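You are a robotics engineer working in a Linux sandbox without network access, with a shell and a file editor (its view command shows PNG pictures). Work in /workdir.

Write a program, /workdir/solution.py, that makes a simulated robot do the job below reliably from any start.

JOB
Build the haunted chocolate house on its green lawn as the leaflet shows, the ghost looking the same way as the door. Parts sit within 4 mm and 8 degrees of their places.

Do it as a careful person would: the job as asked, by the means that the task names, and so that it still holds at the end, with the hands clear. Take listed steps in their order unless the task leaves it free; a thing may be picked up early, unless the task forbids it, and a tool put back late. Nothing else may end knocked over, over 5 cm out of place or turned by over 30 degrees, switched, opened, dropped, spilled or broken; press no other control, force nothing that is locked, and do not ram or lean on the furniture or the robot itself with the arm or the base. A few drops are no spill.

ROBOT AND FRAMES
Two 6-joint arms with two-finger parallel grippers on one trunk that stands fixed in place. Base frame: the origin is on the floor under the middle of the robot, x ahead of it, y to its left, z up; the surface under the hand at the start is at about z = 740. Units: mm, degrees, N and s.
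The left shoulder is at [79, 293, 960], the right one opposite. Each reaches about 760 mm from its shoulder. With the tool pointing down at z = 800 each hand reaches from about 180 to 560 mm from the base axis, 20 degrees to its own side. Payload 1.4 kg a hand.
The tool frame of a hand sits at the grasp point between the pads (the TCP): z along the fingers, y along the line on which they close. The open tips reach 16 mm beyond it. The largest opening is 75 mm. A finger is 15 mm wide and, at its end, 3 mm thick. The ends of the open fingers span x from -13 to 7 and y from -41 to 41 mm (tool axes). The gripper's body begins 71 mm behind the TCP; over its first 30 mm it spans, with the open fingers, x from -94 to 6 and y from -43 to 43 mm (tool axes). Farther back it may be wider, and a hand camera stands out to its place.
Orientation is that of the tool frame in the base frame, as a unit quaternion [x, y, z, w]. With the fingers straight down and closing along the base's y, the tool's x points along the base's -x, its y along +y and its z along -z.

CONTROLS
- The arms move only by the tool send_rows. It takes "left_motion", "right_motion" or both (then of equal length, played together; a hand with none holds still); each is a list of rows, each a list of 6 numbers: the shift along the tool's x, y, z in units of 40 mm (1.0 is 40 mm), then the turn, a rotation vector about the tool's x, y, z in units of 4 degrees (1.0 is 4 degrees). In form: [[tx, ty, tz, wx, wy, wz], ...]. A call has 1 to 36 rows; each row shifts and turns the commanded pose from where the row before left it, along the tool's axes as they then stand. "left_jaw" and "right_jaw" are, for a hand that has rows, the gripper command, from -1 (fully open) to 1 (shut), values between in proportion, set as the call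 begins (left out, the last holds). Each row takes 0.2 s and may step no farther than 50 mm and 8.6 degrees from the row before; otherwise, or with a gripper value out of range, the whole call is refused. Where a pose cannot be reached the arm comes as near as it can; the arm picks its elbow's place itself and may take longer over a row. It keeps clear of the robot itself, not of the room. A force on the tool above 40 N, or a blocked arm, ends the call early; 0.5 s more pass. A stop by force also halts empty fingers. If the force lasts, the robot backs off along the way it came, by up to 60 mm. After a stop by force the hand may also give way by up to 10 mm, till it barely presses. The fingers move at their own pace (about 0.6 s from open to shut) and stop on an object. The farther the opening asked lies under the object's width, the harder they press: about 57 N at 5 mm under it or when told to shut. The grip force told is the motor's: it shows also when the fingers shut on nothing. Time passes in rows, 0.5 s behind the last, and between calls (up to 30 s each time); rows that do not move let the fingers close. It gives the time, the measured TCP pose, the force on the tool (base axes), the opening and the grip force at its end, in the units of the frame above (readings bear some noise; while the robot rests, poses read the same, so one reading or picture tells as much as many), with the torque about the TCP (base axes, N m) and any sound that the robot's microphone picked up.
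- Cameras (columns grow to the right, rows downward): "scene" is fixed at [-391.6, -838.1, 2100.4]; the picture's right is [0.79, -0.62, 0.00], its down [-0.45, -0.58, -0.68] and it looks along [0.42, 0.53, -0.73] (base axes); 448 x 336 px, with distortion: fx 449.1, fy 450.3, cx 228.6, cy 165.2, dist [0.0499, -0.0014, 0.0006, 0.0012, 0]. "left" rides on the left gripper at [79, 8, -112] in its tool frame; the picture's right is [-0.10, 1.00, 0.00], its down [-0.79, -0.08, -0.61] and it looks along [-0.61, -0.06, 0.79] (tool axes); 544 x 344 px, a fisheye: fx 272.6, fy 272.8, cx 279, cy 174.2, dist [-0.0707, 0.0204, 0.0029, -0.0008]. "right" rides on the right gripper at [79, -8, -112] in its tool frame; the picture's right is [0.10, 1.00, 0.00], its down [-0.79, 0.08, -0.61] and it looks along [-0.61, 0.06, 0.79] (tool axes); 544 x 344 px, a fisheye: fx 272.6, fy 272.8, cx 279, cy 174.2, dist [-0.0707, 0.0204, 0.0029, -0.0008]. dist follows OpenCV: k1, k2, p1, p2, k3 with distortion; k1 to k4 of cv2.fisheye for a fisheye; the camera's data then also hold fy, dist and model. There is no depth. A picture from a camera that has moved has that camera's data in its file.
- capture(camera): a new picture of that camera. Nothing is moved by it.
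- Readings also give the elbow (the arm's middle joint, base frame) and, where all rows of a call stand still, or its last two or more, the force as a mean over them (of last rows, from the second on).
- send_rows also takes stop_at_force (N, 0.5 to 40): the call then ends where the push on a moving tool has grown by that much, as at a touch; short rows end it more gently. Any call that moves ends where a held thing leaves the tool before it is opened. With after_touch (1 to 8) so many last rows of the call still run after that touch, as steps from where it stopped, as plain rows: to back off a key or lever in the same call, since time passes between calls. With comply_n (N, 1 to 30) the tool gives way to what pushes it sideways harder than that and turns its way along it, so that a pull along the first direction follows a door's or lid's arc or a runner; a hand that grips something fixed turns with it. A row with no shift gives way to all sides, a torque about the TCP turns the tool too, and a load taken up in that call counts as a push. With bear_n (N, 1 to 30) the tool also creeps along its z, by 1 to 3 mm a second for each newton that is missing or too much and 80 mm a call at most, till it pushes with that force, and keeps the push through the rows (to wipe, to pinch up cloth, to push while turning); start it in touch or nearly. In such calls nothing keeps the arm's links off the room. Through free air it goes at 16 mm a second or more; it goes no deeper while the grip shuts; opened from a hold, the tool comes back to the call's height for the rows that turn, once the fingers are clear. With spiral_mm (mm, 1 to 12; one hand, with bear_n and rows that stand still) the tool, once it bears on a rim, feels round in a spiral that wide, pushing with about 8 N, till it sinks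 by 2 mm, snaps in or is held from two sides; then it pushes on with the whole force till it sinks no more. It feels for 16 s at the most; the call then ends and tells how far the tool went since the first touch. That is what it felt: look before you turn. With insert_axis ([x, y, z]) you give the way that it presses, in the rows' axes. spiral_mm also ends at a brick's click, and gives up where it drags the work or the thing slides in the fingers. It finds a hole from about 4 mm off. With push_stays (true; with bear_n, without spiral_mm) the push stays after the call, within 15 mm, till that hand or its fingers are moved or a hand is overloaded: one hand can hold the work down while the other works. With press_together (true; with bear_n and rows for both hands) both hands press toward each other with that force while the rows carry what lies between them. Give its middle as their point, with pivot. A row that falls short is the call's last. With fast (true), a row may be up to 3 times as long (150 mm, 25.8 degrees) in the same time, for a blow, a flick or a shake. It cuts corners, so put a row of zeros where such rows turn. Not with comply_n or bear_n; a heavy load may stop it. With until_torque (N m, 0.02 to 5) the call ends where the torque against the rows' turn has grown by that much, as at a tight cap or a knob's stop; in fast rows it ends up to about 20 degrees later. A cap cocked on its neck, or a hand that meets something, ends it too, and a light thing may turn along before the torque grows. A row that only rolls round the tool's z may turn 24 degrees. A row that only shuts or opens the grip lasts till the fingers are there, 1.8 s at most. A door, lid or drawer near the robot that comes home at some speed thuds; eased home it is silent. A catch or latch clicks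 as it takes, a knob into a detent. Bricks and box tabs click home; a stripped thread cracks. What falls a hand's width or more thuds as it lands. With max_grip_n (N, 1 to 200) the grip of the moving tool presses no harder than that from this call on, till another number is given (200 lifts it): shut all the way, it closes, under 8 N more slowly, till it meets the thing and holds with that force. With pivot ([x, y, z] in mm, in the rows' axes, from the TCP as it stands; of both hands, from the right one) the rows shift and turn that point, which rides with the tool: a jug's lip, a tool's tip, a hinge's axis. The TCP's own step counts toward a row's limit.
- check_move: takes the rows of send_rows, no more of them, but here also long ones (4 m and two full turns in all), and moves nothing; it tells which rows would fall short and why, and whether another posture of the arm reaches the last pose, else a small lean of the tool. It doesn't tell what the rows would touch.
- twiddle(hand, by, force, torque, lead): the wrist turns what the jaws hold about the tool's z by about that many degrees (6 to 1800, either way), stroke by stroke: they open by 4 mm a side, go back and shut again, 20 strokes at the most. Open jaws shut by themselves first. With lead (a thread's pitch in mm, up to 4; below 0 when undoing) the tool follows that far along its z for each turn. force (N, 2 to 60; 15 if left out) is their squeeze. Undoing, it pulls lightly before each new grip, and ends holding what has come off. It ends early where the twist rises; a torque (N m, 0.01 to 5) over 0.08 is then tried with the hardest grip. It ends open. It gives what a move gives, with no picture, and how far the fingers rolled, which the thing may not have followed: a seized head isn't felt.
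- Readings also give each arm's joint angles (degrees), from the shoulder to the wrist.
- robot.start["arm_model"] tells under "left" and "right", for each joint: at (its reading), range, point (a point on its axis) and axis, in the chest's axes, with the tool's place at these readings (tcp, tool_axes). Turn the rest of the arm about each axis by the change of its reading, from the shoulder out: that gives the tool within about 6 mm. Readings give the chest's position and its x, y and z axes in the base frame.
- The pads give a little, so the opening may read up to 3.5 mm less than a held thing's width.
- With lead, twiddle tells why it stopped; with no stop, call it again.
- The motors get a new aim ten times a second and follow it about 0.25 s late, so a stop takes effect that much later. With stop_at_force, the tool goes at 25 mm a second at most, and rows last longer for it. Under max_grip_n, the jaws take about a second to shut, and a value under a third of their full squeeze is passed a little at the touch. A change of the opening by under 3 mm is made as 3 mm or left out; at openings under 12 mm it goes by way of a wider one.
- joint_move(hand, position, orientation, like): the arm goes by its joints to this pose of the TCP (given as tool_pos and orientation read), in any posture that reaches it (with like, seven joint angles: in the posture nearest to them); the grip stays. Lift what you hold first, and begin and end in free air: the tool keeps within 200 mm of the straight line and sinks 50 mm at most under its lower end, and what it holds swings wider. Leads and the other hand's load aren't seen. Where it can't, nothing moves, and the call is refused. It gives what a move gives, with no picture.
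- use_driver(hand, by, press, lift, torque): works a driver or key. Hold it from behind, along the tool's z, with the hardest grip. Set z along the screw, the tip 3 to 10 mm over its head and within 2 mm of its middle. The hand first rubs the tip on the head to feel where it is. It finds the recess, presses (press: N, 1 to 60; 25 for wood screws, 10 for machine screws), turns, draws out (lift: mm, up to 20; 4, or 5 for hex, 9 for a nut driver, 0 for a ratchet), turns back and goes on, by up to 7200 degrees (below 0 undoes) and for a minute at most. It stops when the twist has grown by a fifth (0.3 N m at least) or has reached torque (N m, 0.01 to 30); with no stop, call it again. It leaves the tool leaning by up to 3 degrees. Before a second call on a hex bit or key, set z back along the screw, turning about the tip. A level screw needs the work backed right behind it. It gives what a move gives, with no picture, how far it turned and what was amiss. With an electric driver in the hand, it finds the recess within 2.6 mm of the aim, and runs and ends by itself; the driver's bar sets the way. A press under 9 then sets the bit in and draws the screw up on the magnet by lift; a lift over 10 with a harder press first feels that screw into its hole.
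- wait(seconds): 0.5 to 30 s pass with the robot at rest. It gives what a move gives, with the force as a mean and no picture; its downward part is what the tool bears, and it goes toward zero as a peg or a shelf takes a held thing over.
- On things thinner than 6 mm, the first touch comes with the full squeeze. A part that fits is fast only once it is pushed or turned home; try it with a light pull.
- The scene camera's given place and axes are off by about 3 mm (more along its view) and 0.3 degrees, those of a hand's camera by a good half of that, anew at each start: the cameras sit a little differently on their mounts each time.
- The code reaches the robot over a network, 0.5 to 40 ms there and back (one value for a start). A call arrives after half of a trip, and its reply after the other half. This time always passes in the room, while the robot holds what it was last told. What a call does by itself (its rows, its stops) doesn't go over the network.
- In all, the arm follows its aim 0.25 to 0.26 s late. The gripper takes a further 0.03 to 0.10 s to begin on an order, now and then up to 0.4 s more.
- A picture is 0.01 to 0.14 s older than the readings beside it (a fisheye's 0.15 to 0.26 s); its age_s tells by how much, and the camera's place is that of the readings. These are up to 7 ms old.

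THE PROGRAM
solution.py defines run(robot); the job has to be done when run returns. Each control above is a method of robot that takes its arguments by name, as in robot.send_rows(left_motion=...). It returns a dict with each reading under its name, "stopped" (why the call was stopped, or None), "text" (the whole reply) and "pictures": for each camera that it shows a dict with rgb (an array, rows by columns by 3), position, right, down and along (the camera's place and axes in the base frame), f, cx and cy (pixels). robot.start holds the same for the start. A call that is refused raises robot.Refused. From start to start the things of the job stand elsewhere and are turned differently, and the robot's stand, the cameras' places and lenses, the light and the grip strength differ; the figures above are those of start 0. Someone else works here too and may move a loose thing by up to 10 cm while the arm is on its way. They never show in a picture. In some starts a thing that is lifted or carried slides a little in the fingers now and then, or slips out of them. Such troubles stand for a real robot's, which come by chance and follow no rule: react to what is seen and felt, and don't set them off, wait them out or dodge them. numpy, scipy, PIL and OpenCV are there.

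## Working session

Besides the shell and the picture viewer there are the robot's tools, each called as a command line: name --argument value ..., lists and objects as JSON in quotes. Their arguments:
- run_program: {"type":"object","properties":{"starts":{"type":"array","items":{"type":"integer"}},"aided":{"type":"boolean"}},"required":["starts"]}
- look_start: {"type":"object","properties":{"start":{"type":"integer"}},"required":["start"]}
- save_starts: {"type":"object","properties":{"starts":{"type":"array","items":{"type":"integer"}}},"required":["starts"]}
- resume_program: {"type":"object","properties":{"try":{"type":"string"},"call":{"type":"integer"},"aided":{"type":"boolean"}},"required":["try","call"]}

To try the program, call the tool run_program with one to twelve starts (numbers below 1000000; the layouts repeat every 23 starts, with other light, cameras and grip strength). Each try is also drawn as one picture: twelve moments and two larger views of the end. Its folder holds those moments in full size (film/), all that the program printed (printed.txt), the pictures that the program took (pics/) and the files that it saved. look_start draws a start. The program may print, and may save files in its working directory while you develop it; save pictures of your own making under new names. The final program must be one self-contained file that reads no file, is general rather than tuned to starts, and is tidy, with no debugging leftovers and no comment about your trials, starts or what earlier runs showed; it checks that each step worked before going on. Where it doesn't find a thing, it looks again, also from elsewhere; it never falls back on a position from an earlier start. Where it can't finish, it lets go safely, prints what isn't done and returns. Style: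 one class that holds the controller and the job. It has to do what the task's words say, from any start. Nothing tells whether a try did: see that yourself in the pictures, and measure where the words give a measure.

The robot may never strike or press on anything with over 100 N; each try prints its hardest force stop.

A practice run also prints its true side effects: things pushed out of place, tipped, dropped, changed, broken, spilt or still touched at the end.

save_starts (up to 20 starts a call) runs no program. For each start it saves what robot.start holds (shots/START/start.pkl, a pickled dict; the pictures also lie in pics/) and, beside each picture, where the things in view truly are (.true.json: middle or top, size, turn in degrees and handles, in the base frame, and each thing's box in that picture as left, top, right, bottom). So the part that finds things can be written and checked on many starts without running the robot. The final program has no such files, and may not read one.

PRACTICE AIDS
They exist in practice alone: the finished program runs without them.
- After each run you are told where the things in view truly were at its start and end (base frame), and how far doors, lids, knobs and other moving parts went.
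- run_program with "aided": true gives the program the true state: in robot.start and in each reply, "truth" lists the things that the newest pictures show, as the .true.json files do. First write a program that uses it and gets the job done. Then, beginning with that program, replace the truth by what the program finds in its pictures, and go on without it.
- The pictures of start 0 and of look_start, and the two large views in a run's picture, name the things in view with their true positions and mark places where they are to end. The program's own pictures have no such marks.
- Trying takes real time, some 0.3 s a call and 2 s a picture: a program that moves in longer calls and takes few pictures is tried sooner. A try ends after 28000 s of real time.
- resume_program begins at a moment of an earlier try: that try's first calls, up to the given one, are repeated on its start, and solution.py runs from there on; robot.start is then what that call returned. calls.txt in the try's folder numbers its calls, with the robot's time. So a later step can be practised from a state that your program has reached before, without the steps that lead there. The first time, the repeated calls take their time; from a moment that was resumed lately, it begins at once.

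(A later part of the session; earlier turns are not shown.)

```bash
cd /workdir; cat src/p4*
```

```text
    # ------------------------------------------------------------ looking about

    def look_at(self, spot, distance, heading=None, lean=0.0):
        """Takes a picture of a spot, if possible looking towards this heading. Returns None if no hand gets there."""
        options = []
        yaws, leans = (grid.ravel() for grid in np.meshgrid(np.arange(0, 360, 15.0), np.arange(-30, 46, 7.5)))
        for arm in self.arms.values():
            sight = apply(arm.mount, distance * unit(np.array([0, -0.27, 1])))[0]
            joints = self.joints_for(arm, shift(*spot) @ turn(Z, yaws) @ turn(Y, -leans) @ DOWN @ shift(*-sight))
            room = joint_room(joints)
            costs = 10 / room.clip(1) + np.abs(leans - lean) / 20 + length(joints - arm.joints) / 200
            if heading is not None:
                costs += np.abs((yaws - heading + 180) % 360 - 180) / 30
            options += [(costs[k] + 0.6 * (arm is not self.busy) + 9 * bool(arm.held), arm, joints[k])
                        for k in np.flatnonzero(room > 4)]
        obstacles = self.obstacles()
        for _, arm, joints in sorted(options, key=lambda option: option[0]):
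            if self.clearance(arm, joints[None], OPEN, obstacles, self.load(arm.held, arm.held and arm.held.pose))[0] > 26:
                self.travel(arm, joints, None if arm.held else OPEN)
                return self.look(arm)
        return None

    def survey(self):
        """Looks over the whole table, from other sides too while a thing is missing."""
        views = [self.make_view(arm, self.reply['pictures'][arm.hand]) for arm in self.arms.values()]
        for view in views:
            self.calibrate(view)
        wanted = [self.lawn, self.block, *(thing for thing in self.things if thing.kind in LOOSE)]
        for swing in (0, 50, -50):
            for x, y, heading in SURVEY:
                views.append(self.look_at((x, y, TABLE), 350, heading + swing, 15 * (x > 500)))
            views = [view for view in views if view]
            for thing in wanted:
                if thing.pose is None:
                    self.seek(thing, views)
            if all(thing.pose is not None for thing in wanted):
                break
        memory = self.remember()
        self.seek(self.leaflet, views)
        pose = self.leaflet.pose
        self.restore(memory)
        self.leaflet.pose = pose

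    def find(self, thing, views=()):
        """Finds a thing that is not where it was: first near its last place, then all over the table."""
        views = list(views)
        spots = [] if thing.pose is None else [(*self.place(thing)[:2, 3], heading) for heading in (None, 60, -60)]
        if views and self.seek(thing, views):
            return
        thing.parent = thing.pose = None
        for x, y, heading in spots + [(x, y, heading + swing) for swing in (25, -25) for x, y, heading in SURVEY]:
            view = self.look_at((x, y, TABLE), 330, heading)
            if view:
                views = views[-2:] + [view]
                if self.seek(thing, views):
                    return
        raise RuntimeError(f'the {thing.kind} is not to be seen')

    def find_face(self, ghost):
        """Looks at the ghost from several sides till its face has shown well."""
        for swing in (0, 0, 120, -120, 60, -60, 180):
            if ghost.face.max() > 1.5:
                return
            pose = self.place(ghost)
            front = pose @ turn(Z, FACINGS[ghost.face.argmax()] if ghost.face.max() > 0.2 else swing)
            self.look_at(pose[:3, 3] + [0, 0, 35], 190, np.degrees(np.arctan2(front[1, 1], front[0, 1])), 22)
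            if ghost.missed:
                raise RuntimeError('the ghost is not where it was')

    # ------------------------------------------------------------ handling

    def root(self, thing):
        return thing if thing.parent is None else self.root(thing.parent)

    def nudged(self, thing):
        """Allows for a small shift of whatever a thing stands in."""
        if thing is not None:
            self.loosen(self.root(thing), spread(1, 1, 0, 0, 0, 0.5))

    def take(self, plan):
        """Goes to a thing step by step, making sure that it is still there, and grips it."""
        arm, thing, grasp, way = plan.arm, plan.thing, plan.grasp, plan.start.empty
        root, planned = self.root(thing), self.place(thing) @ grasp.pose

        def aim(share):
            tool = self.place(thing) @ grasp.pose
            change = as_step(between(planned, tool))
            if root.missed or length(change[:3]) > 16 or length(change[3:]) > 8:
                raise RuntimeError(f'the {root.kind} is not where it was')
            return shift(*(share * way)) @ tool

        def failure(words):
            self.loosen(root, self.slack(root))
            for other in thing.grasps:
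                other.failures += 0.7 * (other.point == grasp.point) + 0.3 * (other is grasp)
            return RuntimeError(f'the fingers {words} the {thing.kind}')

        self.travel(arm, self.joints_for(arm, aim(1)), plan.start.gap)
        self.look(arm)
        above = apply(self.place(thing), thing.shape.corners)[:, 2].max() + 23 - planned[2, 3]
        room = (plan.start.gap - grasp.width) / 2
        self.lead(arm, lambda: aim(min(above / way[2], 0.8)), (4, room / 4, 4))
        lag = self.slide(arm, aim(0), 0.3, pressing=True)
        if length(lag[:3]) > 5:
            raise failure('met')
        self.look(arm)
        if length(between(aim(0), self.place(arm.tool))[:3, 3]) > 6:
            raise failure('are not at')
        self.play(arm, [self.posture(arm)], 0.0, pressing=True, max_grip_n=DRAG_GRIP if thing.kind in TRAYS else GRIP)
        self.nudged(thing.parent)
        if not -4.5 < arm.gap - grasp.width < 4:
            self.play(arm, [self.posture(arm)], plan.start.gap, pressing=True)
            raise failure('missed')
        self.hand_over(thing, arm.tool)
        arm.held, arm.grasp = thing, grasp
        loose = np.array([1, 0, 1, 0, 1, thing.kind in ROUND])
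        thing.pose = as_pose(as_step(thing.pose @ grasp.pose) * loose) @ np.linalg.inv(grasp.pose)
        axes = adjoint(np.linalg.inv(thing.pose))
        self.renew(thing, axes * loose @ np.linalg.inv(axes), axes @ spread(0.6, 0.4, 0.6, 0.6, 0.7, 0.6) @ axes.T)

    @staticmethod
    def present_grasp(arm):
        return Record(pose=np.linalg.inv(arm.held.pose), width=arm.grasp.width, spare=arm.grasp.spare)

    def check_hold(self, arm):
        """Makes sure that the thing is still between the fingers."""
        thing = arm.held
        if arm.gap < arm.grasp.width - 5.5:
            self.hand_over(thing, None)
            arm.held, thing.missed = None, True
            raise RuntimeError(f'the {thing.kind} slipped out')

    def look_holding(self, arm):
        self.check_hold(arm)
        self.loosen(arm.held, self.slack(arm.held) / 400)
        return self.look(arm)

    def carry(self, arm, base, seats):
        """Brings the held thing over the best of its seats on a base (None: the table). Returns that seat."""
        thing = arm.held
        self.leave(arm)
        self.check_hold(arm)
        grasp = self.present_grasp(arm)
        berths = [(self.berth(arm, thing, self.place(base) @ seat, grasp), seat) for seat in seats]
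        berth, seat = min((pair for pair in berths if pair[0]), key=lambda pair: pair[0].cost, default=(None, None))
        if not berth:
            return None
        self.travel(arm, self.joints_for(arm, shift(*berth.loaded) @ shift(z=RISE) @ self.place(base) @ seat @ grasp.pose))
        self.look_holding(arm)
        return seat

    def site(self, base, seat):
        """The pose of a seat in the room, as long as its base shows where it should."""
        if base and self.root(base).missed:
            raise RuntimeError('the lawn is not where it was')
        return self.place(base) @ seat

    def insert(self, arm, base, seat):
        """Dips one end of the tab or peg into its hole, leads it to the hole's side, rights it and lets it down."""
        thing = arm.held
        half, depth = FOOT[thing.kind]
        lean = np.degrees(np.arcsin(min(DIP / (2 * half), 0.2)))

        def ends(end, steps):
            """Poses of the foot's low end for steps: along and across the hole, height over its rim, lean."""
            return np.array([self.site(base, seat) @ end @ shift(along, across, depth + height) @ turn(Y, tilt)
                             for along, across, height, tilt in steps])

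        def postures(end, steps):
            return self.joints_for(arm, ends(end, steps) @ np.linalg.inv(thing.pose @ end))

        def ease(end):
            joints = postures(end, [(-2, 0, 3, lean), (2, 0, -4, lean)])
            if not joint_room(joints).min() > 0:
                return -FAR
            return min(self.clearance(arm, joints, arm.gap, self.obstacles()).min(), 10) + min(joint_room(joints).min(), 10)

        def press(steps, home=()):
            """Goes through steps of the low end, then of the whole part from its seat. Returns the part's pose from there."""
            poses = [self.site(base, seat) @ as_pose(step) @ np.linalg.inv(thing.pose) for step in home]
            rows = [*(postures(end, steps) if steps else ()), *(self.joints_for(arm, pose) for pose in poses)]
            self.play(arm, rows + rows[-1:], pressing=True)
            self.loosen(arm.tool, spread(*JOLT / 2))
            self.nudged(base)
            self.look_holding(arm)
            return between(self.site(base, seat), self.place(thing))

        closing = np.degrees(np.arctan2(-thing.pose[1, 0], thing.pose[1, 1])) if thing.kind in ROUND else 0
        end, aside = max((turn(Z, closing + extra) @ shift(half) for extra in (0, 180)), key=ease), 0.0
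        down = np.array([0, 0, -1, 0, 0, 0])
        for _ in range(5):
            self.lead(arm, lambda: ends(end, [(-2.5, aside, 4, lean)])[0], (1.5, 0.8, 1.8), end)
            pose = press([(-2.5, aside + wag, height, lean) for wag, height in DIP_STEPS])
            _, across, height = between(end, pose @ end)[:3, 3] - [0, 0, depth]
            if height < -2:
                pose = press([(along, aside, -4, lean) for along in (-1, 0.5, 2, 3)]
                             + [(3, aside, -4, tilt) for tilt in np.linspace(lean, 0, 5)[1:]]
                             + [(2, aside, -6, 0), (1, aside, -8, 0)], [0 * down, 3 * down])
                for push in (4, 7, 10):
                    if 0.8 < pose[2, 3] < depth - 3 * (push > 4):
                        pose = press([], WIGGLE + push * down)
                if pose[2, 3] < 2.5:
                    return
            else:
                aside = np.clip(aside - 0.5 * across, -1.5, 1.5)
            self.relax(arm)
            self.slide(arm, shift(z=np.clip(depth + 8 - pose[2, 3], 8, 18)) @ self.place(arm.tool), 0.15)
            self.nudged(base)
            self.look_holding(arm)
        raise RuntimeError(f'the {thing.kind} did not go in')

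    def set_down(self, arm, base, seat):
        """Lowers the held thing onto the table or, the roof, onto the gables."""
        for height, tolerance in ((RISE, 4), (4, 0.8 if base else 4)):
            self.lead(arm, lambda: shift(z=height) @ self.site(base, seat), (max(tolerance, 1.5), tolerance, 2.5))
        self.slide(arm, shift(z=-1.5) @ self.site(base, seat) @ np.linalg.inv(arm.held.pose), 0.1, pressing=True)

    def let_go(self, arm, base=None, seat=None):
        thing = arm.held
        gap, _ = self.opening(arm, thing, self.place(thing), self.present_grasp(arm))
        self.relax(arm)
        self.play(arm, [self.posture(arm)], gap, pressing=True)
        self.hand_over(thing, base)
        arm.held = None
        if thing.kind in FOOT and base:
            turned = as_step(between(seat, thing.pose))[5] * (thing.kind in ROUND)
            self.reset(thing, base, seat @ turn(Z, turned), spread(0.4, 0.4, 0.8, 2, 0.7, 0.5))
        elif base:
            self.loosen(thing, spread(1, 1, 1.5, 1, 1, 1))
        else:
            heading = np.degrees(np.arctan2(thing.pose[1, 0], thing.pose[0, 0]))
            self.suppose(thing, shift(*thing.pose[:2, 3], TABLE) @ turn(Z, heading), np.eye(4), 3.0)
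        self.leave(arm)
        self.play(arm, [self.posture(arm)])
        self.look(arm)

    # ------------------------------------------------------------ the job

    @staticmethod
    def alike(thing, pose):
        """All poses in which a thing looks as it does in this one."""
        step = {'door gable': 360, 'ghost': 360}.get(thing.kind, 15 if thing.kind in ROUND else 180)
        return pose @ turn(Z, np.arange(0, 360, step))

    def seats(self, thing, spot):
        """All poses on its base in which a thing stands right."""
        facing = FACINGS[thing.face.argmax()] if thing.kind == 'ghost' else 0
        return self.alike(thing, shift(*spot[:3]) @ turn(Z, spot[3] - facing))

    def seated(self, thing, base, spot):
        if thing.parent is not base:
            return False
        for seat in self.seats(thing, spot):
            miss = between(seat, thing.pose)
            turned = as_step(miss)[3:] * [1, 1, thing.kind not in ROUND or thing.kind == 'ghost']
            if length(apply(miss, thing.shape.middle) - thing.shape.middle)[0] < 3 and length(turned) < 5:
                return True
        return False

    def stands(self, thing):
        """Poses on the table with free room for a thing and the fingers."""
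        headings = range(0, {'ghost': 360, 'door gable': 360}.get(thing.kind, 1 if thing.kind in ROUND else 180), 30)
        poses = np.array([shift(x, y, TABLE) @ turn(Z, heading)
                          for x in range(240, 601, 40) for y in range(-400, 481, 40) for heading in headings])
        points = np.vstack([rim(thing.shape) * share for share in (1, 0.7, 0.35)])
        return poses[table_room(self.obstacles(thing), apply(poses, points)).min(1) > 30]

    def hand_on(self, thing, goals):
        """Sets a thing down on the table where a hand can take it on to one of its goals."""
        stands, costs = self.stands(thing), [grasp.cost for grasp in thing.grasps]
        resting = self.strain(thing, stands)
        ranks = sum((resting + self.strain(thing, [pose], extra)).min(1)
                    for pose, extra in ((self.place(thing), costs), (goals[0], self.grasp_costs(thing, goals[0]))))
        for stand in stands[np.argsort(ranks)[:12]]:
            plan = self.plan(thing, [stand], goals, 6) and self.plan(thing, [self.place(thing)], self.alike(thing, stand))
            if plan:
                self.take(plan)
                return self.put(plan.arm, None, self.alike(thing, stand))
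        raise RuntimeError(f'no hand can bring the {thing.kind} to its place')

    def put(self, arm, base, seats):
        """Puts the held thing on one of these seats; on the table if the hand can't bring it there."""
        seat = self.carry(arm, base, seats)
        if seat is None:
            base, stands = None, self.stands(arm.held)
            rooms = joint_room(self.joints_for(arm, stands @ np.linalg.inv(arm.held.pose)))
            seat = self.carry(arm, None, stands[np.argsort(-rooms)[:20]])
        if seat is None:
            raise RuntimeError(f'there is no place for the {arm.held.kind}')
        (self.insert if base and arm.held.kind in FOOT else self.set_down)(arm, base, seat)
        self.let_go(arm, base, seat)

    def drag(self, tray, path):
        """Slides a tray along as much of a path as one hand can, by the web between two holes. Returns whether it did."""
        for count in sorted({int(np.ceil(share * len(path))) for share in (1, 0.8, 0.6, 0.45, 0.3)} - {1}, reverse=True):
            plan = self.plan(tray, path[:count - 1], path[count - 1:count], 5)
            if plan:
                arm = plan.arm
                self.take(plan)
                tools = path[:count] @ np.linalg.inv(tray.pose)
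                tools[:, 2, 3] = self.place(arm.tool)[2, 3]
                postures = np.vstack([self.posture(arm), self.joints_for(arm, tools[1:])])
                try:
                    self.play(arm, self.paced(arm, postures, 0.3), pressing=True)
                finally:
                    self.let_go(arm)
                return True
        return False

    def shift_lawn(self):
        """Drags the lawn if the steps left are much easier elsewhere. Returns whether it did."""
        blocks = np.array([shift(-pull) @ self.block.pose for pull in (0, 50, 100)])

        def cost_at(lawns):
            apart = [distances([(self.block.shape, block)], apply(lawns, rim(self.lawn.shape) + [0, 0, 9])).min(1) for block in blocks]
            return (self.effort(lawns, blocks) + [0, DRAG_COST, DRAG_COST + 0.5] + HOPELESS * (np.transpose(apart) < [0, 12, 12])).min(1)

        return self.drag(self.lawn, self.drag_path(self.lawn, cost_at))

    def draw_block_near(self):
        """Drags the block to where the gables are within reach. Returns whether it did."""
        if self.block_home is None:
            self.block_home = self.block.pose
        return self.drag(self.block, self.drag_path(self.block, lambda blocks: self.effort([self.lawn.pose], blocks)[0]))

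    def put_block_back(self):
        """Drags the block back if it stands far from where it stood. Returns whether it did."""
        def away(poses):
            return length(apply(poses, rim(self.block.shape)) - apply(self.block_home, rim(self.block.shape))).mean(-1)

        return (self.block_home is not None and away(self.block.pose) > 30
                and self.drag(self.block, self.drag_path(self.block, lambda blocks: away(blocks) / 4)))

    def advance(self, thing, base, spot):
        """Does the next move that brings a thing nearer to its place."""
        arm = next((arm for arm in self.arms.values() if arm.held is thing), None)
        for root in (self.lawn, self.block if arm is None and thing.parent is self.block else self.lawn, thing):
            if root.parent is None and (root.pose is None or root.missed):
                self.find(root)
        if arm is None:
            if len(self.family(self.lawn)) == 1 and self.shift_lawn():
                return
            if 'gable' not in thing.kind and self.put_block_back():
                return
            if thing.kind == 'ghost':
                self.find_face(thing)
            goals = self.place(base) @ self.seats(thing, spot)
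            plan = self.plan(thing, [self.place(thing)], goals)
            if not plan:
                if thing.parent is self.block and (self.draw_block_near() or self.shift_lawn()):
                    return
                return self.hand_on(thing, goals)
            self.take(plan)
            arm = plan.arm
        self.put(arm, base, self.seats(thing, spot))

    def steps_left(self):
        return [step for step in self.steps if not self.seated(*step)]

    def build(self):
        self.survey()
        while self.steps_left():
            thing, base, spot = self.steps_left()[0]
            thing.attempts += 1
            if thing.attempts > ATTEMPTS:
                print('Not done:', ', '.join(part.kind for part, _, _ in self.steps_left()))
                break
            try:
                self.advance(thing, base, spot)
            except RuntimeError as trouble:
                print(trouble)
        for arm in self.arms.values():
            self.park(arm)


def run(robot):
    Builder(robot).build()
```

```bash
cd /workdir; cat src/dev.py; cat lk.py ev.sh res.sh build.sh; ls; ls runs | tail -30
```

```text
# ================================================================ development add-on
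import pickle, time, traceback, os
np.set_printoptions(precision=1, suppress=True, linewidth=200)


_print = print
def print(*a, **k):
    if LOG: 
        with open('log.txt', 'a') as f: _print(*a, file=f)
    else: _print(*a, **k)
LOG = False


class Proxy:
    def __init__(s, robot, n=0):
        s.r, s.start, s.Refused, s.n, s.log, s.truth = robot, robot.start, robot.Refused, n, [], None

    def __getattr__(s, name):
        def call(**k):
            reply = getattr(s.r, name)(**k)
            s.n += 1
            s.truth = reply.get('truth', s.truth)
            s.log.append((s.n, name, k, {a: b for a, b in reply.items() if a != 'pictures'}))
            return reply
        return call


def draw(view, scale=2):
    im = cv2.resize((255 * (view.rgb[:, :, ::-1] / 255.) ** .75).astype(np.uint8), None, fx=scale, fy=scale, interpolation=cv2.INTER_CUBIC)
    for line, m, q, left in getattr(view, 'fits', []):
        for u, n, mm, qq, l in zip(line.pixels, line.normals, m, q, left):
            p = ((u + (mm - l) * n + .5) * scale - .5)
            c = (0, 255, 0) if qq > .12 and abs(l) < 1 else (0, 255, 255) if qq > .12 else (0, 0, 255)
            cv2.circle(im, (int(round(p[0] * 4)), int(round(p[1] * 4))), 4, c, -1, cv2.LINE_AA, 2)
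    return im


class Dev(Builder):
    def say(s, *a):
        print('[%d %.1f]' % (s.robot.n, s.reply['t']), *a, flush=True)

    def checkpoint(s, tag):
        state = {k: v for k, v in vars(s).items() if k not in ('robot', 'reply')}
        state['reply'] = {k: v for k, v in s.reply.items() if k != 'pictures'}
        shapes = [t.shape for t in s.things]
        for t in s.things: t.shape = None
        pickle.dump(state, open('ck%03d_%s.pkl' % (s.robot.n, tag), 'wb'))
        for t, shape in zip(s.things, shapes): t.shape = shape

    def resume(s, path):
        vars(s).update(pickle.load(open(path, 'rb')))
        for t in s.things: t.shape = MODELS[t.kind]
        s.robot.n = int(os.path.basename(path)[2:5])

    def survey(s):
        if not s.robot.n:
            super().survey()
            s.checkpoint('survey')

    def play(s, arm, postures, gap=None, pressing=False, **options):
        try:
            lag = super().play(arm, postures, gap, pressing, **options)
        except RuntimeError:
            s.say('STOP', s.reply.get('text', '')[:400])
            raise
        h = arm.hand
        s.say('  play', h[0], len(postures), 'gap %.1f' % arm.gap, 'lag', s.read_tool(h)[:3, :3] @ lag[:3], lag[3:], 'F', s.reply[h + '_contact_force'],
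              [l for l in s.reply['text'].split('\n') if 'sound' in l.lower() or 'short' in l.lower() or 'heard' in l.lower()] or '')
        return lag

    def look(s, arm):
        s.checkpoint('look')
        t = time.time()
        view = super().look(arm)
        cv2.imwrite('ov%03d.jpg' % s.robot.n, draw(view))
        s.say('  look', arm.hand[0], ' '.join('%s%s:%.0f/%d' % ('!' * bool(th.missed), th.kind[:4], 100 * th.support, th.shown) for th in s.things if th.shown and th.kind not in ('leaflet', 'fingertips')), '%.1fs' % (time.time() - t))
        if arm.held:
            th = arm.held
            pose, rates = s.relative(arm.camera, th)
            s.say('    in hand', as_step(th.pose @ arm.grasp.pose), 'sd', np.sqrt(np.diag(rates @ s.covariance @ rates.T)))
            if getattr(s, 'aim', None):
                s.say('    to seat', as_step(between(s.place(s.aim[0]) @ s.aim[1], s.place(th))))
        return view

    def seek(s, thing, views):
        t = time.time()
        found = super().seek(thing, views)
        s.say('seek', thing.kind, '%.2f' % thing.trust, found and as_step(thing.pose), '%.1fs' % (time.time() - t))
        return found

    def take(s, plan):
        g = plan.grasp.pose
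        s.aim = None
        s.say('TAKE', plan.thing.kind, plan.arm.hand, 'lean %.0f' % (np.degrees(np.arccos(-g[2, 2])) * np.sign(g[2, 0])), g[:3, 3], 'w', plan.grasp.width, 'gap', plan.start.gap, 'cost %.1f' % plan.cost)
        return super().take(plan)

    def advance(s, thing, base, spot):
        if len(s.steps) - len(s.steps_left()) >= getattr(s, 'until', 99): raise SystemError('enough')
        s.checkpoint('advance')
        super().advance(thing, base, spot)
        if thing.parent is base:
            seat = min(s.seats(thing, spot), key=lambda seat: length(as_step(between(seat, thing.pose))[3:]))
            s.say('PLACED', thing.kind, as_step(between(seat, thing.pose)), s.seated(thing, base, spot))
            s.tell_truth(thing)

    def tell_truth(s, thing):
        T = s.robot.truth or []
        for lawn in [t for t in T if 'lawn' in t['name']]:
            pose = shift(*lawn['centre'][:2], TABLE) @ turn(Z, lawn['yaw'])
            for t in T:
                if thing.kind in t['name']:
                    p = apply(np.linalg.inv(pose), np.array(t['centre'], float))[0]
                    if abs(p[0]) < 150 and abs(p[1]) < 110:
                        s.say('   truth', t['name'], p, '%.1f' % ((t['yaw'] - lawn['yaw'] + 180) % 360 - 180), t['foot_top_z'])

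    def drag(s, tray, path):
        if len(path) > 1:
            s.checkpoint('drag')
            s.say('DRAG', tray.kind, as_step(path[0])[[0, 1, 5]], '->', as_step(path[-1])[[0, 1, 5]], len(path))
        done = super().drag(tray, path)
        if len(path) > 1: s.say('DRAGGED', done, as_step(tray.pose), tray.missed)
        return done

    def calibrate(s, view):
        super().calibrate(view)
        s.say('camera', view.arm.hand, (view.arm.camera.pose @ np.linalg.inv(view.arm.mount))[:3, 3], '%.2f' % s.tips.support)

    def insert(s, arm, base, seat):
        s.aim = base, seat
        s.checkpoint('insert')
        s.say('INSERT', arm.held.kind)
        return super().insert(arm, base, seat)

    def set_down(s, arm, base, seat):
        s.aim = base, seat
        s.checkpoint('setdown')
        s.say('SET DOWN', arm.held.kind)
        return super().set_down(arm, base, seat)


def main(b):
    b.build()


def run(robot):
    global LOG
    LOG = True
    proxy = Proxy(robot)
    if len(robot.start.get('pictures') or {}) < 2:
        proxy.start = pickle.load(open('/workdir/shots/19/start.pkl', 'rb'))
    b = Dev(proxy)
    b.reply = robot.start
    t = time.time()
    try:
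        main(b)
    except SystemError:
        pass
    except Exception:
        print(traceback.format_exc())
    _print('real %.0f s, cpu %.0f s, sim %.0f s, left %d' % (time.time() - t, time.process_time(), b.reply['t'], len(b.steps_left())))
    pickle.dump(b.robot.log, open('calls.pkl', 'wb'))
# offline replay of one look: python3 lk.py RUN N [x0 y0 x1 y1 scale]
import pickle,sys,json,glob
src=''.join(open(f'src/{f}.py').read() for f in ('p1','p2','p3','p4','dev'))
open('/tmp/sol_lk.py','w').write(src); exec(compile(src,'/tmp/sol_lk.py','exec'))
from PIL import Image
def picture(run,n):
    log=pickle.load(open(f'runs/{run}/calls.pkl','rb'))
    caps=[c for c in log if c[1]=='capture']
    k=[c[0] for c in caps].index(n); cam=caps[k][2]['camera']
    files=sorted(f for f in glob.glob(f'runs/{run}/pics/*.png'))
    files=files[len(files)-len(caps):]
    d=json.load(open(files[k][:-4]+'.json')); d['rgb']=np.array(Image.open(files[k]).convert('RGB'))
    last=[c for c in log if c[0]<n and c[1]!='capture']
    return cam,d,(last[-1][3] if last else None),caps[k][3]
class R:
    Refused=ValueError
    def __init__(s,run,n):
        s.cam,s.pic,s.last,s.cap=picture(run,n)
        s.start=pickle.load(open('shots/19/start.pkl','rb'))
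    def capture(s,camera): return dict(s.cap,pictures={camera:s.pic})
def load(run,n):
    r=R(run,n);b=Dev(Proxy(r));b.resume(f'runs/{run}/ck{n-1:03d}_look.pkl');b.reply=r.last or b.reply;b.checkpoint=lambda t:None
    return b,b.arms[r.cam]
if __name__=='__main__':
    run,n=sys.argv[1],int(sys.argv[2]);b,arm=load(run,n)
    os.chdir('/tmp');view=b.look(arm)
    a=[int(v) for v in sys.argv[3:]] or [0,0,544,344,2]
    k=a[4];im=draw(view,k)[a[1]*k:a[3]*k,a[0]*k:a[2]*k]
    if len(sys.argv)>3:
        view.fits=[];im=np.hstack([im,draw(view,k)[a[1]*k:a[3]*k,a[0]*k:a[2]*k]])
    cv2.imwrite('/tmp/lk.png',im)
#!/bin/bash
# events only
for r in "$@"; do echo "== $r"; grep -v -E '  play |  look |in hand|to seat|\] seek|   truth|\] camera|INSERT|SET DOWN' runs/$r/log.txt | sed -E 's/ +/ /g; s/\[ /[/g; s/ w [0-9.]+ gap [0-9.]+//; s/\.[0-9]\]/]/' | uniq -c | sed -E 's/^ +1 //' | cut -c1-120; done
#!/bin/bash
# ./res.sh RUN CKNAME [python statement run after resuming]
cd /workdir; ls runs/$1/$2* | head -3
f=$(ls /workdir/runs/$1/$2* | head -1)
printf 'def main(b):\n    b.resume("%s")\n    %s\n    b.build()\n' "$f" "${3:-pass}" > /tmp/xres.py
./build.sh dev /tmp/xres.py && python3 -c "import ast;ast.parse(open('solution.py').read())"
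#!/bin/bash
# ./build.sh [dev]
cd /workdir; cat src/p1.py src/p2.py src/p3.py src/p4.py > solution.py
if [ -n "$1" ]; then cat src/dev.py >> solution.py; fi
if [ -n "$2" ]; then cat $2 >> solution.py; fi
a.py
base.py
build.sh
cal.pkl
cal1.py
cal2.py
cam.py
col.py
colours.pkl
colplot.py
cw19.pkl
e1.py
e2.py
e3.py
e4.py
e5.py
ed.py
ev.sh
face.py
fake.py
fc.py
geofit.py
geofit2.py
ih.py
in2.py
inn.py
ins.py
kin.py
lawnfit.pkl
lg.sh
lk.py
log.pkl
mk.sh
mo.py
montage.py
obs.pkl
old
pics
pt.py
pt2.py
pt3.py
pt4.py
pt5.py
pt6.py
pt7.py
ptall.sh
reach.py
res.sh
runs
shots
solution.py
src
st1.py
start0
t1.py
t10.py
t11.py
t12.py
t2.py
t3.py
t4.py
t5.py
t6.py
t7.py
t8.py
t9.py
top.py
tr.py
truth.py
v
vt.py
why.py
x1.py
x2.py
x3.py
009_start9
010_start17
010_start19
011_start17
011_start19
012_start19
013_start19
014_start19
015_start19
015_start42
016_start19
016_start42
016_start65
017_start65
018_start1
018_start12
018_start17
018_start5
019_start0
019_start1
019_start10
019_start11
019_start2
019_start3
019_start4
019_start5
019_start6
019_start7
019_start8
019_start9
```

```bash
cd /workdir; export OMP_NUM_THREADS=1 OPENBLAS_NUM_THREADS=1; cat > a.py <<'E'
from lk import *
run=sys.argv[1]
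log=pickle.load(open(f'runs/{run}/calls.pkl','rb'))
caps=[c for c in log if c[1]=='capture']
files=sorted(glob.glob(f'runs/{run}/pics/*.json'))
files=[f for f in files if 'true' not in f]
print(files[:5],len(files),len(caps))
first={h:json.load(open([f for f in files if f.endswith(h+'.json')][0])) for h in SIDE}
files=files[len(files)-len(caps):]
def tool(rep,h):
    p=shift(*rep[h+'_tool_pos']);p[:3,:3]=Rotation.from_quat(rep[h+'_orientation']).as_matrix();return p
last=None;k=0;mount={}
for n,name,args,rep in log:
    if name!='capture': last=rep;continue
    d=json.load(open(files[k]));k+=1;h=args['camera']
    m=between(tool(last,h),Builder.camera_pose(d))
    mount.setdefault(h,m)
    q=np.array(last[h+'_joint angles'])[[0,1,3,4,5,6]]
    fk=arm_frames(h,q)[-1]
    if k%6==0: print(n,h[0],'t %.0f'%last['t'],'room',(tool(last,h)[:3,:3]@(m[:3,3]-mount[h][:3,3])),'rot',as_step(between(mount[h],m))[3:],'fk-read',fk[:3,3]-tool(last,h)[:3,3],'chest',last.get('chest position'),last.get('chest_position'))
print(last.keys()); print(last['text'][:1500]);print(d.keys())
E
python3 a.py 019_start9 | cut -c1-900
```

```text
['runs/019_start9/pics/000_left.json', 'runs/019_start9/pics/000_right.json', 'runs/019_start9/pics/000_scene.json', 'runs/019_start9/pics/004_right.json', 'runs/019_start9/pics/006_right.json'] 87 84
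14 l t 24 room [ 0.3 -0.5 -0.3] rot [0.1 0.1 0. ] fk-read [ 0.4 -0.   0.1] chest [0.0, -0.1, 959.9] None
28 l t 53 room [-0.8 -0.4 -0.3] rot [0.  0.1 0. ] fk-read [-0.3  0.2 -0.3] chest [0.0, -0.1, 959.9] None
43 l t 73 room [-0.1 -2.1 -0.3] rot [0.  0.1 0.1] fk-read [-0.   0.3 -0. ] chest [0.0, -0.1, 959.9] None
57 l t 90 room [-0.3 -0.2 -0.4] rot [0.1 0.1 0.1] fk-read [-0.4 -0.4 -0.1] chest [0.0, -0.1, 959.9] None
72 l t 109 room [-3.   0.1 -0.1] rot [0.2 0.1 0. ] fk-read [-0.3 -0.2  0.3] chest [0.0, -0.1, 959.9] None
86 l t 129 room [ 0.  -2.4  0.2] rot [0.1 0.  0.1] fk-read [0.1 0.3 0.3] chest [0.0, -0.1, 959.9] None
99 l t 141 room [-0.2 -2.3 -0.1] rot [0.1 0.1 0.1] fk-read [-0.2  0.2 -0.2] chest [0.0, -0.1, 959.9] None
111 l t 154 room [-0.4 -2.5 -0.3] rot [0.1 0.2 0.2] fk-read [ 0.3  0.1 -0.1] chest [-0.3, -0.1, 959.9] None
124 l t 164 room [-0.4 -2.3 -0. ] rot [-0.   0.1  0.1] fk-read [0.1 0.  0.2] chest [0.0, -0.1, 959.9] None
137 l t 178 room [-0.1 -2.7 -0. ] rot [0.1 0.2 0.1] fk-read [ 0.  -0.5  0.2] chest [0.0, -0.1, 959.9] None
150 l t 193 room [-0.1 -2.5 -0.2] rot [0.  0.1 0.1] fk-read [ 0.1  0.2 -0.3] chest [0.0, -0.1, 959.9] None
162 l t 205 room [-0.3 -2.4  0. ] rot [0.1 0.1 0.1] fk-read [-0.5  0.1 -0.3] chest [-0.2, -0.1, 959.9] None
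180 l t 244 room [-0.1  0.4 -0.5] rot [0.1 0.1 0. ] fk-read [-0.4 -0.2 -0. ] chest [0.0, -0.1, 959.9] None
198 l t 285 room [-0.1  0.1 -0.2] rot [ 0.1 -0.   0.1] fk-read [ 0.2 -0.1  0.3] chest [0.0, -0.1, 959.9] None
dict_keys(['stopped', 'text', 't', 'left_tool_pos', 'left_orientation', 'left_contact_force', 'left_wrist_torque', 'left_finger_gap', 'left_grip_force', 'left_joint angles', 'left_elbow', 'right_tool_pos', 'right_orientation', 'right_contact_force', 'right_wrist_torque', 'right_finger_gap', 'right_grip_force', 'right_joint angles', 'right_elbow', "right joints allow a turn about the tool's z of", 'chest position', 'chest axes', 'truth'])
t: 291.6
left_tool_pos: [151.1, 431.5, 991.9]
left_orientation: [-0.463, 0.887, 0.002, -0.002]
left_contact_force: [-0.5, -0.1, -0.4]
left_wrist_torque: [0.03, 0.01, 0.03]
left_finger_gap: 32.5
left_grip_force: 0.2
left_joint angles: [-55.0, -14.8, 0.0, 114.7, 80.1, 90.3, 0.1]
left_elbow: [32.9, 261.0, 1215.0]
right_tool_pos: [151.4, -430.6, 990.6]
right_orientation: [0.461, 0.887, 0.001, 0.002]
right_contact_force: [-0.5, 0.1, 0.2]
right_wrist_torque: [0.0, 0.02, 0.01]
right_finger_gap: 75.0
right_grip_force: 0.0
right_joint angles: [-55.1, -15.1, 0.0, 115.2, 79.8, 89.8, -0.2]
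right_elbow: [31.9, -260.0, 1214.8]
right joints allow a turn about the tool's z of: [130.0, -130.0]
chest position: [0.0, -0.1, 959.9]
chest axes: [[1.0, 0.0, 0.0], [0.0, 1.0, 0.0], [0.0, 0.0, 1.0]]
dict_keys(['position', 'right', 'down', 'along', 'f', 'cx', 'cy', 'fy', 'dist', 'model', 'age_s'])
```

```bash
cd /workdir; export OMP_NUM_THREADS=1 OPENBLAS_NUM_THREADS=1; python3 - <<'E'
s=open('a.py').read()
s=s[:s.index("    if k%6==0")]+"    if k%2==0: print(n,h[0],'t %.0f'%last['t'],'tool',(m[:3,3]-mount[h][:3,3]),'gap',last[h+'_finger_gap'],'F',last[h+'_grip_force'],'q',q,'age %.2f'%d['age_s'])\n"
open('a.py','w').write(s)
E
python3 a.py 019_start9 | cut -c1-200
```

```text
['runs/019_start9/pics/000_left.json', 'runs/019_start9/pics/000_right.json', 'runs/019_start9/pics/000_scene.json', 'runs/019_start9/pics/004_right.json', 'runs/019_start9/pics/006_right.json'] 87 84
5 r t 8 tool [0.2 0.6 0.1] gap 75.0 F 0.1 q [ -8.2  -1.3 112.4  68.9  90.2 -22.9] age 0.23
9 r t 14 tool [ 0.1  0.3 -0.1] gap 75.0 F 0.2 q [26.3 41.2 59.3 64.6 92.8 10.7] age 0.24
14 l t 24 tool [-0.5 -0.3  0.3] gap 75.0 F 0.0 q [ 24.2   4.3 107.2  68.   89.8  -5.7] age 0.21
18 l t 30 tool [-0.7 -0.4 -0.1] gap 75.0 F 0.0 q [-20.4  37.1  65.8  64.9  81.5 -34.3] age 0.20
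22 l t 43 tool [-1.9 -0.2  0.4] gap 32.3 F 0.0 q [ -0.8  25.  109.1  48.5  87.1 -81.7] age 0.20
28 l t 53 tool [ 0.8 -0.4  0.4] gap 7.2 F 34.4 q [15.3 45.1 66.  71.  86.8 14.6] age 0.19
32 l t 57 tool [0.1 0.  0.3] gap 7.2 F 35.4 q [14.5 54.5 64.2 68.3 85.2 14. ] age 0.20
36 l t 64 tool [0.3 0.4 0.5] gap 7.2 F 34.4 q [15.1 49.7 75.9 56.  86.  14.2] age 0.20
43 l t 73 tool [-2.1 -0.5  0.4] gap 24.1 F 0.0 q [ -2.   31.1  91.5  60.   86.9 -82.6] age 0.21
47 l t 77 tool [-1.7 -0.5  0.6] gap 24.1 F 0.0 q [ -1.4  37.1  97.8  47.4  87.2 -82.2] age 0.21
53 l t 88 tool [0.2 0.1 0.2] gap 7.0 F 46.9 q [27.9 49.5 70.9 56.2 88.6 27. ] age 0.20
57 l t 90 tool [ 0.3 -0.1  0.4] gap 7.0 F 46.7 q [28.  49.6 70.1 56.4 89.1 27.3] age 0.21
61 l t 95 tool [0.3 0.3 0.1] gap 7.0 F 46.9 q [28.  50.5 71.  55.1 88.9 27.3] age 0.20
68 l t 103 tool [0.6 0.1 0.4] gap 31.9 F 0.1 q [27.1 54.9 51.  75.5 87.  26.6] age 0.18
72 l t 109 tool [-0.6  3.   0.3] gap 31.9 F 0.1 q [-7.6 52.5 50.6 79.2 95.  92.1] age 0.20
76 l t 112 tool [-0.6  2.9  0.2] gap 31.9 F 0.0 q [-7.9 52.6 50.3 78.7 95.4 91.7] age 0.20
82 l t 124 tool [-2.6 -0.3  0.1] gap 7.4 F 41.3 q [ 23.3  54.5  47.4  77.3  79.4 -66.9] age 0.21
86 l t 129 tool [-2.4  0.   0.4] gap 7.4 F 41.1 q [ 22.9  48.1  65.4  64.3  76.  -67. ] age 0.21
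90 l t 131 tool [-2.6 -0.2  0.8] gap 7.4 F 40.8 q [ 22.8  48.1  65.9  63.9  76.  -67. ] age 0.20
94 l t 136 tool [-2.4 -0.5  0.7] gap 7.4 F 41.1 q [ 23.1  48.2  66.7  62.4  76.5 -66.7] age 0.19
99 l t 141 tool [-2.3 -0.1  0.7] gap 7.4 F 41.1 q [ 23.4  47.4  67.2  62.8  76.6 -66.5] age 0.21
103 l t 144 tool [-2.1 -0.2  1.1] gap 7.4 F 41.0 q [ 23.2  47.7  66.6  63.4  76.2 -67. ] age 0.21
107 l t 146 tool [-2.4 -0.3  0.8] gap 7.4 F 41.3 q [ 23.   47.8  66.5  63.5  76.2 -66.9] age 0.20
111 l t 154 tool [-2.4 -0.4  0.8] gap 7.4 F 40.9 q [ 24.2  49.3  65.9  63.1  78.3 -65.8] age 0.21
116 l t 158 tool [-2.3  0.   0.8] gap 7.4 F 41.4 q [ 23.5  47.6  66.6  63.4  76.8 -66.5] age 0.21
120 l t 161 tool [-2.4 -0.3  0.6] gap 7.4 F 41.4 q [ 22.8  47.7  66.2  63.9  75.9 -66.9] age 0.21
124 l t 164 tool [-2.2 -0.3  0.6] gap 7.4 F 41.3 q [ 23.2  47.8  66.2  64.   76.4 -66.9] age 0.20
128 l t 171 tool [-2.1 -0.   0.3] gap 7.4 F 41.6 q [ 24.8  49.6  65.2  63.8  79.3 -65.6] age 0.21
133 l t 176 tool [-2.3 -0.7  0.7] gap 7.4 F 41.5 q [ 23.4  47.4  67.1  63.   76.8 -66.4] age 0.21
137 l t 178 tool [-2.6 -0.1  0.7] gap 7.4 F 41.3 q [ 23.1  47.7  66.2  64.1  76.5 -66.8] age 0.21
141 l t 181 tool [-2.5 -0.3  0.7] gap 7.4 F 41.3 q [ 23.   47.6  66.8  63.4  76.3 -66.7] age 0.20
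145 l t 188 tool [-2.4 -0.5  0.8] gap 7.4 F 41.3 q [ 24.5  49.7  65.   64.1  79.1 -65.3] age 0.21
150 l t 193 tool [-2.4 -0.1  0.7] gap 7.4 F 41.2 q [ 23.4  47.9  66.2  63.9  76.8 -66.6] age 0.18
154 l t 195 tool [-2.4 -0.3  0.5] gap 7.4 F 41.3 q [ 23.1  47.8  66.3  63.9  76.2 -66.8] age 0.20
158 l t 198 tool [-2.1 -0.5  0.7] gap 7.4 F 40.9 q [ 23.2  47.6  66.9  63.5  76.6 -66.9] age 0.20
162 l t 205 tool [-2.3 -0.3  0.5] gap 7.4 F 41.5 q [ 24.5  49.3  65.9  63.3  79.2 -65. ] age 0.20
168 l t 216 tool [ 0.   0.1 -0.2] gap 32.5 F 0.1 q [16.4 31.7 89.1 49.9 89.7 16.2] age 0.19
174 l t 230 tool [ 0.1 -0.2  0. ] gap 32.5 F 0.1 q [16.4 31.6 89.9 48.3 89.5 16.1] age 0.21
180 l t 244 tool [0.2 0.4 0.5] gap 32.5 F 0.1 q [16.5 31.7 89.8 48.6 89.5 16.1] age 0.21
186 l t 257 tool [0.5 0.1 0.2] gap 32.5 F 0.1 q [16.3 31.4 89.7 48.6 89.5 16.1] age 0.21
192 l t 271 tool [ 0.2  0.3 -0. ] gap 32.5 F 0.0 q [16.3 32.1 89.5 48.5 89.5 15.9] age 0.21
198 l t 285 tool [0.1 0.1 0.2] gap 32.5 F 0.1 q [16.2 31.6 89.7 48.5 89.5 16. ] age 0.20
```

```bash
cd /workdir; export OMP_NUM_THREADS=1 OPENBLAS_NUM_THREADS=1; cat > a.py <<'E'
from lk import *
np.set_printoptions(precision=2)
def tool(rep,h):
    p=shift(*rep[h+'_tool_pos']);p[:3,:3]=Rotation.from_quat(rep[h+'_orientation']).as_matrix();return p
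for run in sys.argv[1:]:
    log=pickle.load(open(f'runs/{run}/calls.pkl','rb'))
    caps=[c for c in log if c[1]=='capture']
    files=sorted(f for f in glob.glob(f'runs/{run}/pics/*.json') if 'true' not in f)
    files=files[len(files)-len(caps):]
    last=None;k=0;D={'left':[],'right':[]}
    for n,name,args,rep in log:
        if name!='capture': last=rep;continue
        d=json.load(open(files[k]));k+=1;h=args['camera']
        D[h].append((tool(last,h),Builder.camera_pose(d)))
    for h,v in D.items():
        if len(v)<15: continue
        T=np.array([a for a,b in v]);C=np.array([b for a,b in v])
        A=np.concatenate([np.c_[t[:3,:3],np.eye(3)] for t in T]);y=(C[:,:3,3]-T[:,:3,3]).ravel()
        x=np.linalg.lstsq(A,y,rcond=None)[0];r=(A@x-y).reshape(-1,3)
        M0=between(T[0],C[0])
        e=np.array([as_step(c@np.linalg.inv(t@M0))[3:] for t,c in zip(T,C)])
        xr=np.linalg.lstsq(A,e.ravel(),rcond=None)[0];rr=(A@xr-e.ravel()).reshape(-1,3)
        M=as_pose(np.r_[0,0,0,xr[:3]])@M0
        cam=[l.split('camera')[1].strip() for l in open(f'runs/{run}/log.txt') if 'camera '+h in l]
        print(run[4:],h[0],len(v),'m',x[:3],'c',x[3:],'res',r.std(0),'| rot room',xr[3:],'res',rr.std(0).round(2),'M',as_step(M)[3:],cam)
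E
python3 a.py 019_start{0,1,2,3,4,5,6,7,8,9,10} | cut -c1-260
```

```text
start0 l 158 m [  78.95    7.75 -112.47] c [-0.57  1.86  0.62] res [0.16 0.19 0.22] | rot room [ 0.07  0.01 -0.03] res [0.05 0.04 0.05] M [-28.44 -31.38  91.78] ['left [-0.5 -1.8  0.3] 0.96']
start0 r 69 m [  78.92   -7.72 -112.51] c [ 0.3   0.06 -0.09] res [0.17 0.21 0.16] | rot room [ 0.06 -0.   -0.11] res [0.04 0.04 0.05] M [-30.62 -27.68  81.05] ['right [ 1.6  0.5 -0.7] 0.94']
start1 l 129 m [  78.94    7.75 -112.48] c [ 1.41 -0.64  0.48] res [0.18 0.19 0.17] | rot room [-0.02  0.01  0.  ] res [0.05 0.04 0.04] M [-28.45 -31.35  91.75] ['left [ 4.   1.6 -3. ] 0.92']
start1 r 65 m [  78.98   -7.71 -112.38] c [-0.07 -0.22  0.03] res [0.17 0.16 0.17] | rot room [-0.01  0.02  0.03] res [0.05 0.04 0.04] M [-30.56 -27.73  81.1 ] ['right [ 3.3  2.8 -1.5] 0.93']
start2 l 265 m [  78.97    7.71 -112.4 ] c [ 1.17 -1.6   0.71] res [0.18 0.17 0.17] | rot room [-0.02  0.03  0.01] res [0.04 0.04 0.05] M [-28.45 -31.36  91.77] ['left [ 1.4  1.7 -0.1] 0.93']
start3 l 107 m [  78.98    7.75 -112.38] c [1.47 0.33 0.56] res [0.16 0.21 0.17] | rot room [0.07 0.03 0.  ] res [0.04 0.05 0.05] M [-28.45 -31.37  91.76] ['left [ 2.5 -1.  -0.9] 0.89']
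start3 r 15 m [  79.06   -7.74 -112.53] c [ 0.13 -0.23 -0.13] res [0.1  0.19 0.09] | rot room [ 0.08  0.06 -0.07] res [0.04 0.04 0.03] M [-30.58 -27.74  81.03] ['right [-0.4  1.3  1.6] 0.95']
start4 l 224 m [  78.96    7.74 -112.55] c [-0.38  2.12  0.59] res [0.18 0.18 0.18] | rot room [-0.02  0.    0.07] res [0.05 0.05 0.04] M [-28.42 -31.38  91.82] ['left [ 0.4 -0.9 -1.4] 0.96']
start4 r 24 m [  78.99   -7.64 -111.97] c [ 0.29 -0.02  0.45] res [0.21 0.16 0.2 ] | rot room [-0.01  0.02  0.06] res [0.05 0.05 0.05] M [-30.53 -27.76  81.12] ['right [0.6 1.6 1.1] 0.95']
start5 l 82 m [  78.97    7.75 -112.41] c [ 1.32 -0.78  0.53] res [0.17 0.16 0.18] | rot room [ 0.07 -0.07  0.06] res [0.05 0.04 0.05] M [-28.43 -31.4   91.8 ] ['left [0.7 1.5 3.1] 0.80']
start6 l 138 m [  78.97    7.74 -112.43] c [1.69 1.38 0.74] res [0.19 0.18 0.18] | rot room [0.03 0.07 0.04] res [0.04 0.05 0.05] M [-28.45 -31.37  91.77] ['left [ 1.5 -2.9  1.6] 0.94']
start7 l 407 m [  78.96    7.67 -112.38] c [-1.14  1.27  0.63] res [0.19 0.15 0.19] | rot room [ 0.02 -0.02  0.01] res [0.05 0.04 0.05] M [-28.46 -31.38  91.77] ['left [ 0.3 -1.  -0.3] 0.93']
start8 l 122 m [  78.96    7.71 -112.4 ] c [-0.65 -1.71  0.66] res [0.17 0.18 0.18] | rot room [ 0.08 -0.07  0.02] res [0.04 0.05 0.04] M [-28.45 -31.36  91.77] ['left [-0.5  0.2  1.9] 0.82']
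start9 l 80 m [  78.94    7.72 -112.27] c [-1.48 -1.1   0.81] res [0.18 0.16 0.18] | rot room [-0.05 -0.04  0.12] res [0.05 0.04 0.05] M [-28.44 -31.38  91.79] ['left [ 0.7  0.4 -1. ] 0.91']
start10 l 85 m [  78.93    7.76 -112.51] c [1.15 1.03 0.47] res [0.2  0.17 0.17] | rot room [0.03 0.07 0.1 ] res [0.04 0.05 0.04] M [-28.45 -31.35  91.76] ['left [ 1.8  0.8 -0.9] 1.00']
start10 r 124 m [  78.94   -7.68 -112.35] c [ 0.22 -0.22  0.06] res [0.15 0.19 0.15] | rot room [0.04 0.09 0.12] res [0.04 0.04 0.04] M [-30.56 -27.73  81.1 ] ['right [-2.3  1.3  3.1] 0.82']
```

```bash
cd /workdir; cp -r src old/src_c6
for r in 3 8 6 10; do echo == $r; grep -n -m1 -B9 'lawn is not where' runs/019_start$r/log.txt | grep -v 'in hand' | sed -E 's/ +/ /g' | cut -c1-170; done
```

```text
== 3
355-[209 282.0] play l 9 gap 19.5 lag [-1.4 1.2 -2.9] [-0.3 0.9 0.6] F [-2.3, 1.8, -1.0] 
356-[210 285.7] play l 16 gap 19.5 lag [-2.8 0.8 -4. ] [-0.2 0.9 -0. ] F [0.3, -0.2, -0.9] 
357-[211 285.7] look l moon:96/25 roof:75/170 spir:100/13 pump:79/19 2.5s
359-[211 285.7] SET DOWN roof
360-[212 288.1] play l 8 gap 19.5 lag [-1. -0.2 -1. ] [ 0.2 0.4 -0. ] F [-0.8, -0.3, -0.8] 
361-[213 288.1] look l !lawn:51/41 !side:38/8 !door:17/12 moon:0/3 roof:72/166 pump:73/22 1.8s
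363-[213 288.1] to seat [-0.1 -0.2 12.6 0.2 0.2 -0.2]
364:the lawn is not where it was
== 8
367-[236 315.5] to seat [-2.2 1.9 9.6 3.2 0.8 -0.1]
368-[237 317.2] play l 4 gap 19.7 lag [3.7 2.5 3.3] [ 0.5 -1.2 -0.2] F [1.0, 0.2, 6.9] 
369-[238 317.2] look l lawn:73/86 tomb:100/5 tomb:88/8 door:20/5 roof:94/161 1.8s
371-[238 317.2] to seat [-2. 1.1 8.9 4.4 0.8 -0.1]
372-[239 319.1] play l 5 gap 19.7 lag [2.5 3.4 1.9] [ 0.3 -1.2 -0.5] F [2.5, 0.1, 7.5] 
373-[240 319.1] look l !lawn:34/67 tomb:100/5 tomb:100/9 door:50/8 roof:90/169 1.4s
375-[240 319.1] to seat [-1.2 2.8 7.6 5.1 0.5 -0. ]
376:the lawn is not where it was
== 6
501-[301 454.0] play l 2 gap 7.5 lag [-0.5 -0.2 2.1] [ 0.3 -0.2 0.1] F [-1.2, 1.4, 2.1] 
502-[302 455.5] play l 5 gap 7.5 lag [ 0.7 0. -0.7] [-0. -0.2 0. ] F [-0.2, -0.2, -1.0] 
503-[303 455.5] look l lawn:79/152 !side:35/37 side:49/55 !door:20/123 moon:74/65 roof:100/31 towe:76/38 spir:85/40 ghos:81/43 pump:85/34 2.6s
505-[303 455.5] to seat [-9. 0.1 15.8 0.4 9.5 0.3]
506-[304 458.1] play l 6 gap 7.5 lag [1.7 0.7 0.6] [ 0.1 -0.6 -0.3] F [-1.1, 0.4, -1.7] 
507-[305 458.1] look l !lawn:71/168 !side:26/46 side:33/30 !door:16/121 moon:82/68 roof:100/30 towe:79/38 spir:93/44 ghos:80/40 pump:85/34 1.8s
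509-[305 458.1] to seat [-4. -0.2 14. -0.2 2. 0.2]
510:the lawn is not where it was
== 10
794-[474 649.7] play r 3 gap 30.8 lag [ 0.1 -1.7 -0.3] [0.1 0.3 0.1] F [-0.4, -1.8, -1.2] 
795-[475 649.7] look r lawn:98/126 tomb:75/12 !side:0/4 !door:67/9 roof:79/179 towe:40/5 spir:60/30 ghos:54/37 pump:5/20 1.7s
797-[475 649.7] to seat [-0.7 -3.4 78.8 -0.2 0.2 -0.2]
798-[475 649.7] INSERT ghost
799-[476 653.1] play r 12 gap 30.8 lag [-0.4 -0.7 -1. ] [ 0.1 0.5 -0.1] F [0.6, 1.1, -0.3] 
800-[477 653.1] look r !lawn:88/76 !side:0/1 !door:5/19 roof:0/15 towe:23/65 spir:47/49 !ghos:3/37 pump:0/16 1.6s
802-[477 653.1] to seat [ 0.7 1.1 15.8 2.5 -9.6 0.1]
803:the lawn is not where it was
```

```bash
cd /workdir; python3 - <<'E'
import cv2,numpy as np
ims=[cv2.imread(f'runs/019_start{r}/ov{n:03d}.jpg') for r,n in ((3,213),(8,240),(6,305),(10,477))]
ims=[cv2.resize(i,None,fx=.8,fy=.8,interpolation=cv2.INTER_AREA) for i in ims]
cv2.imwrite('/tmp/m.png',np.vstack([np.hstack(ims[:2]),np.hstack(ims[2:])]))
E
```

```text
(no output)
```

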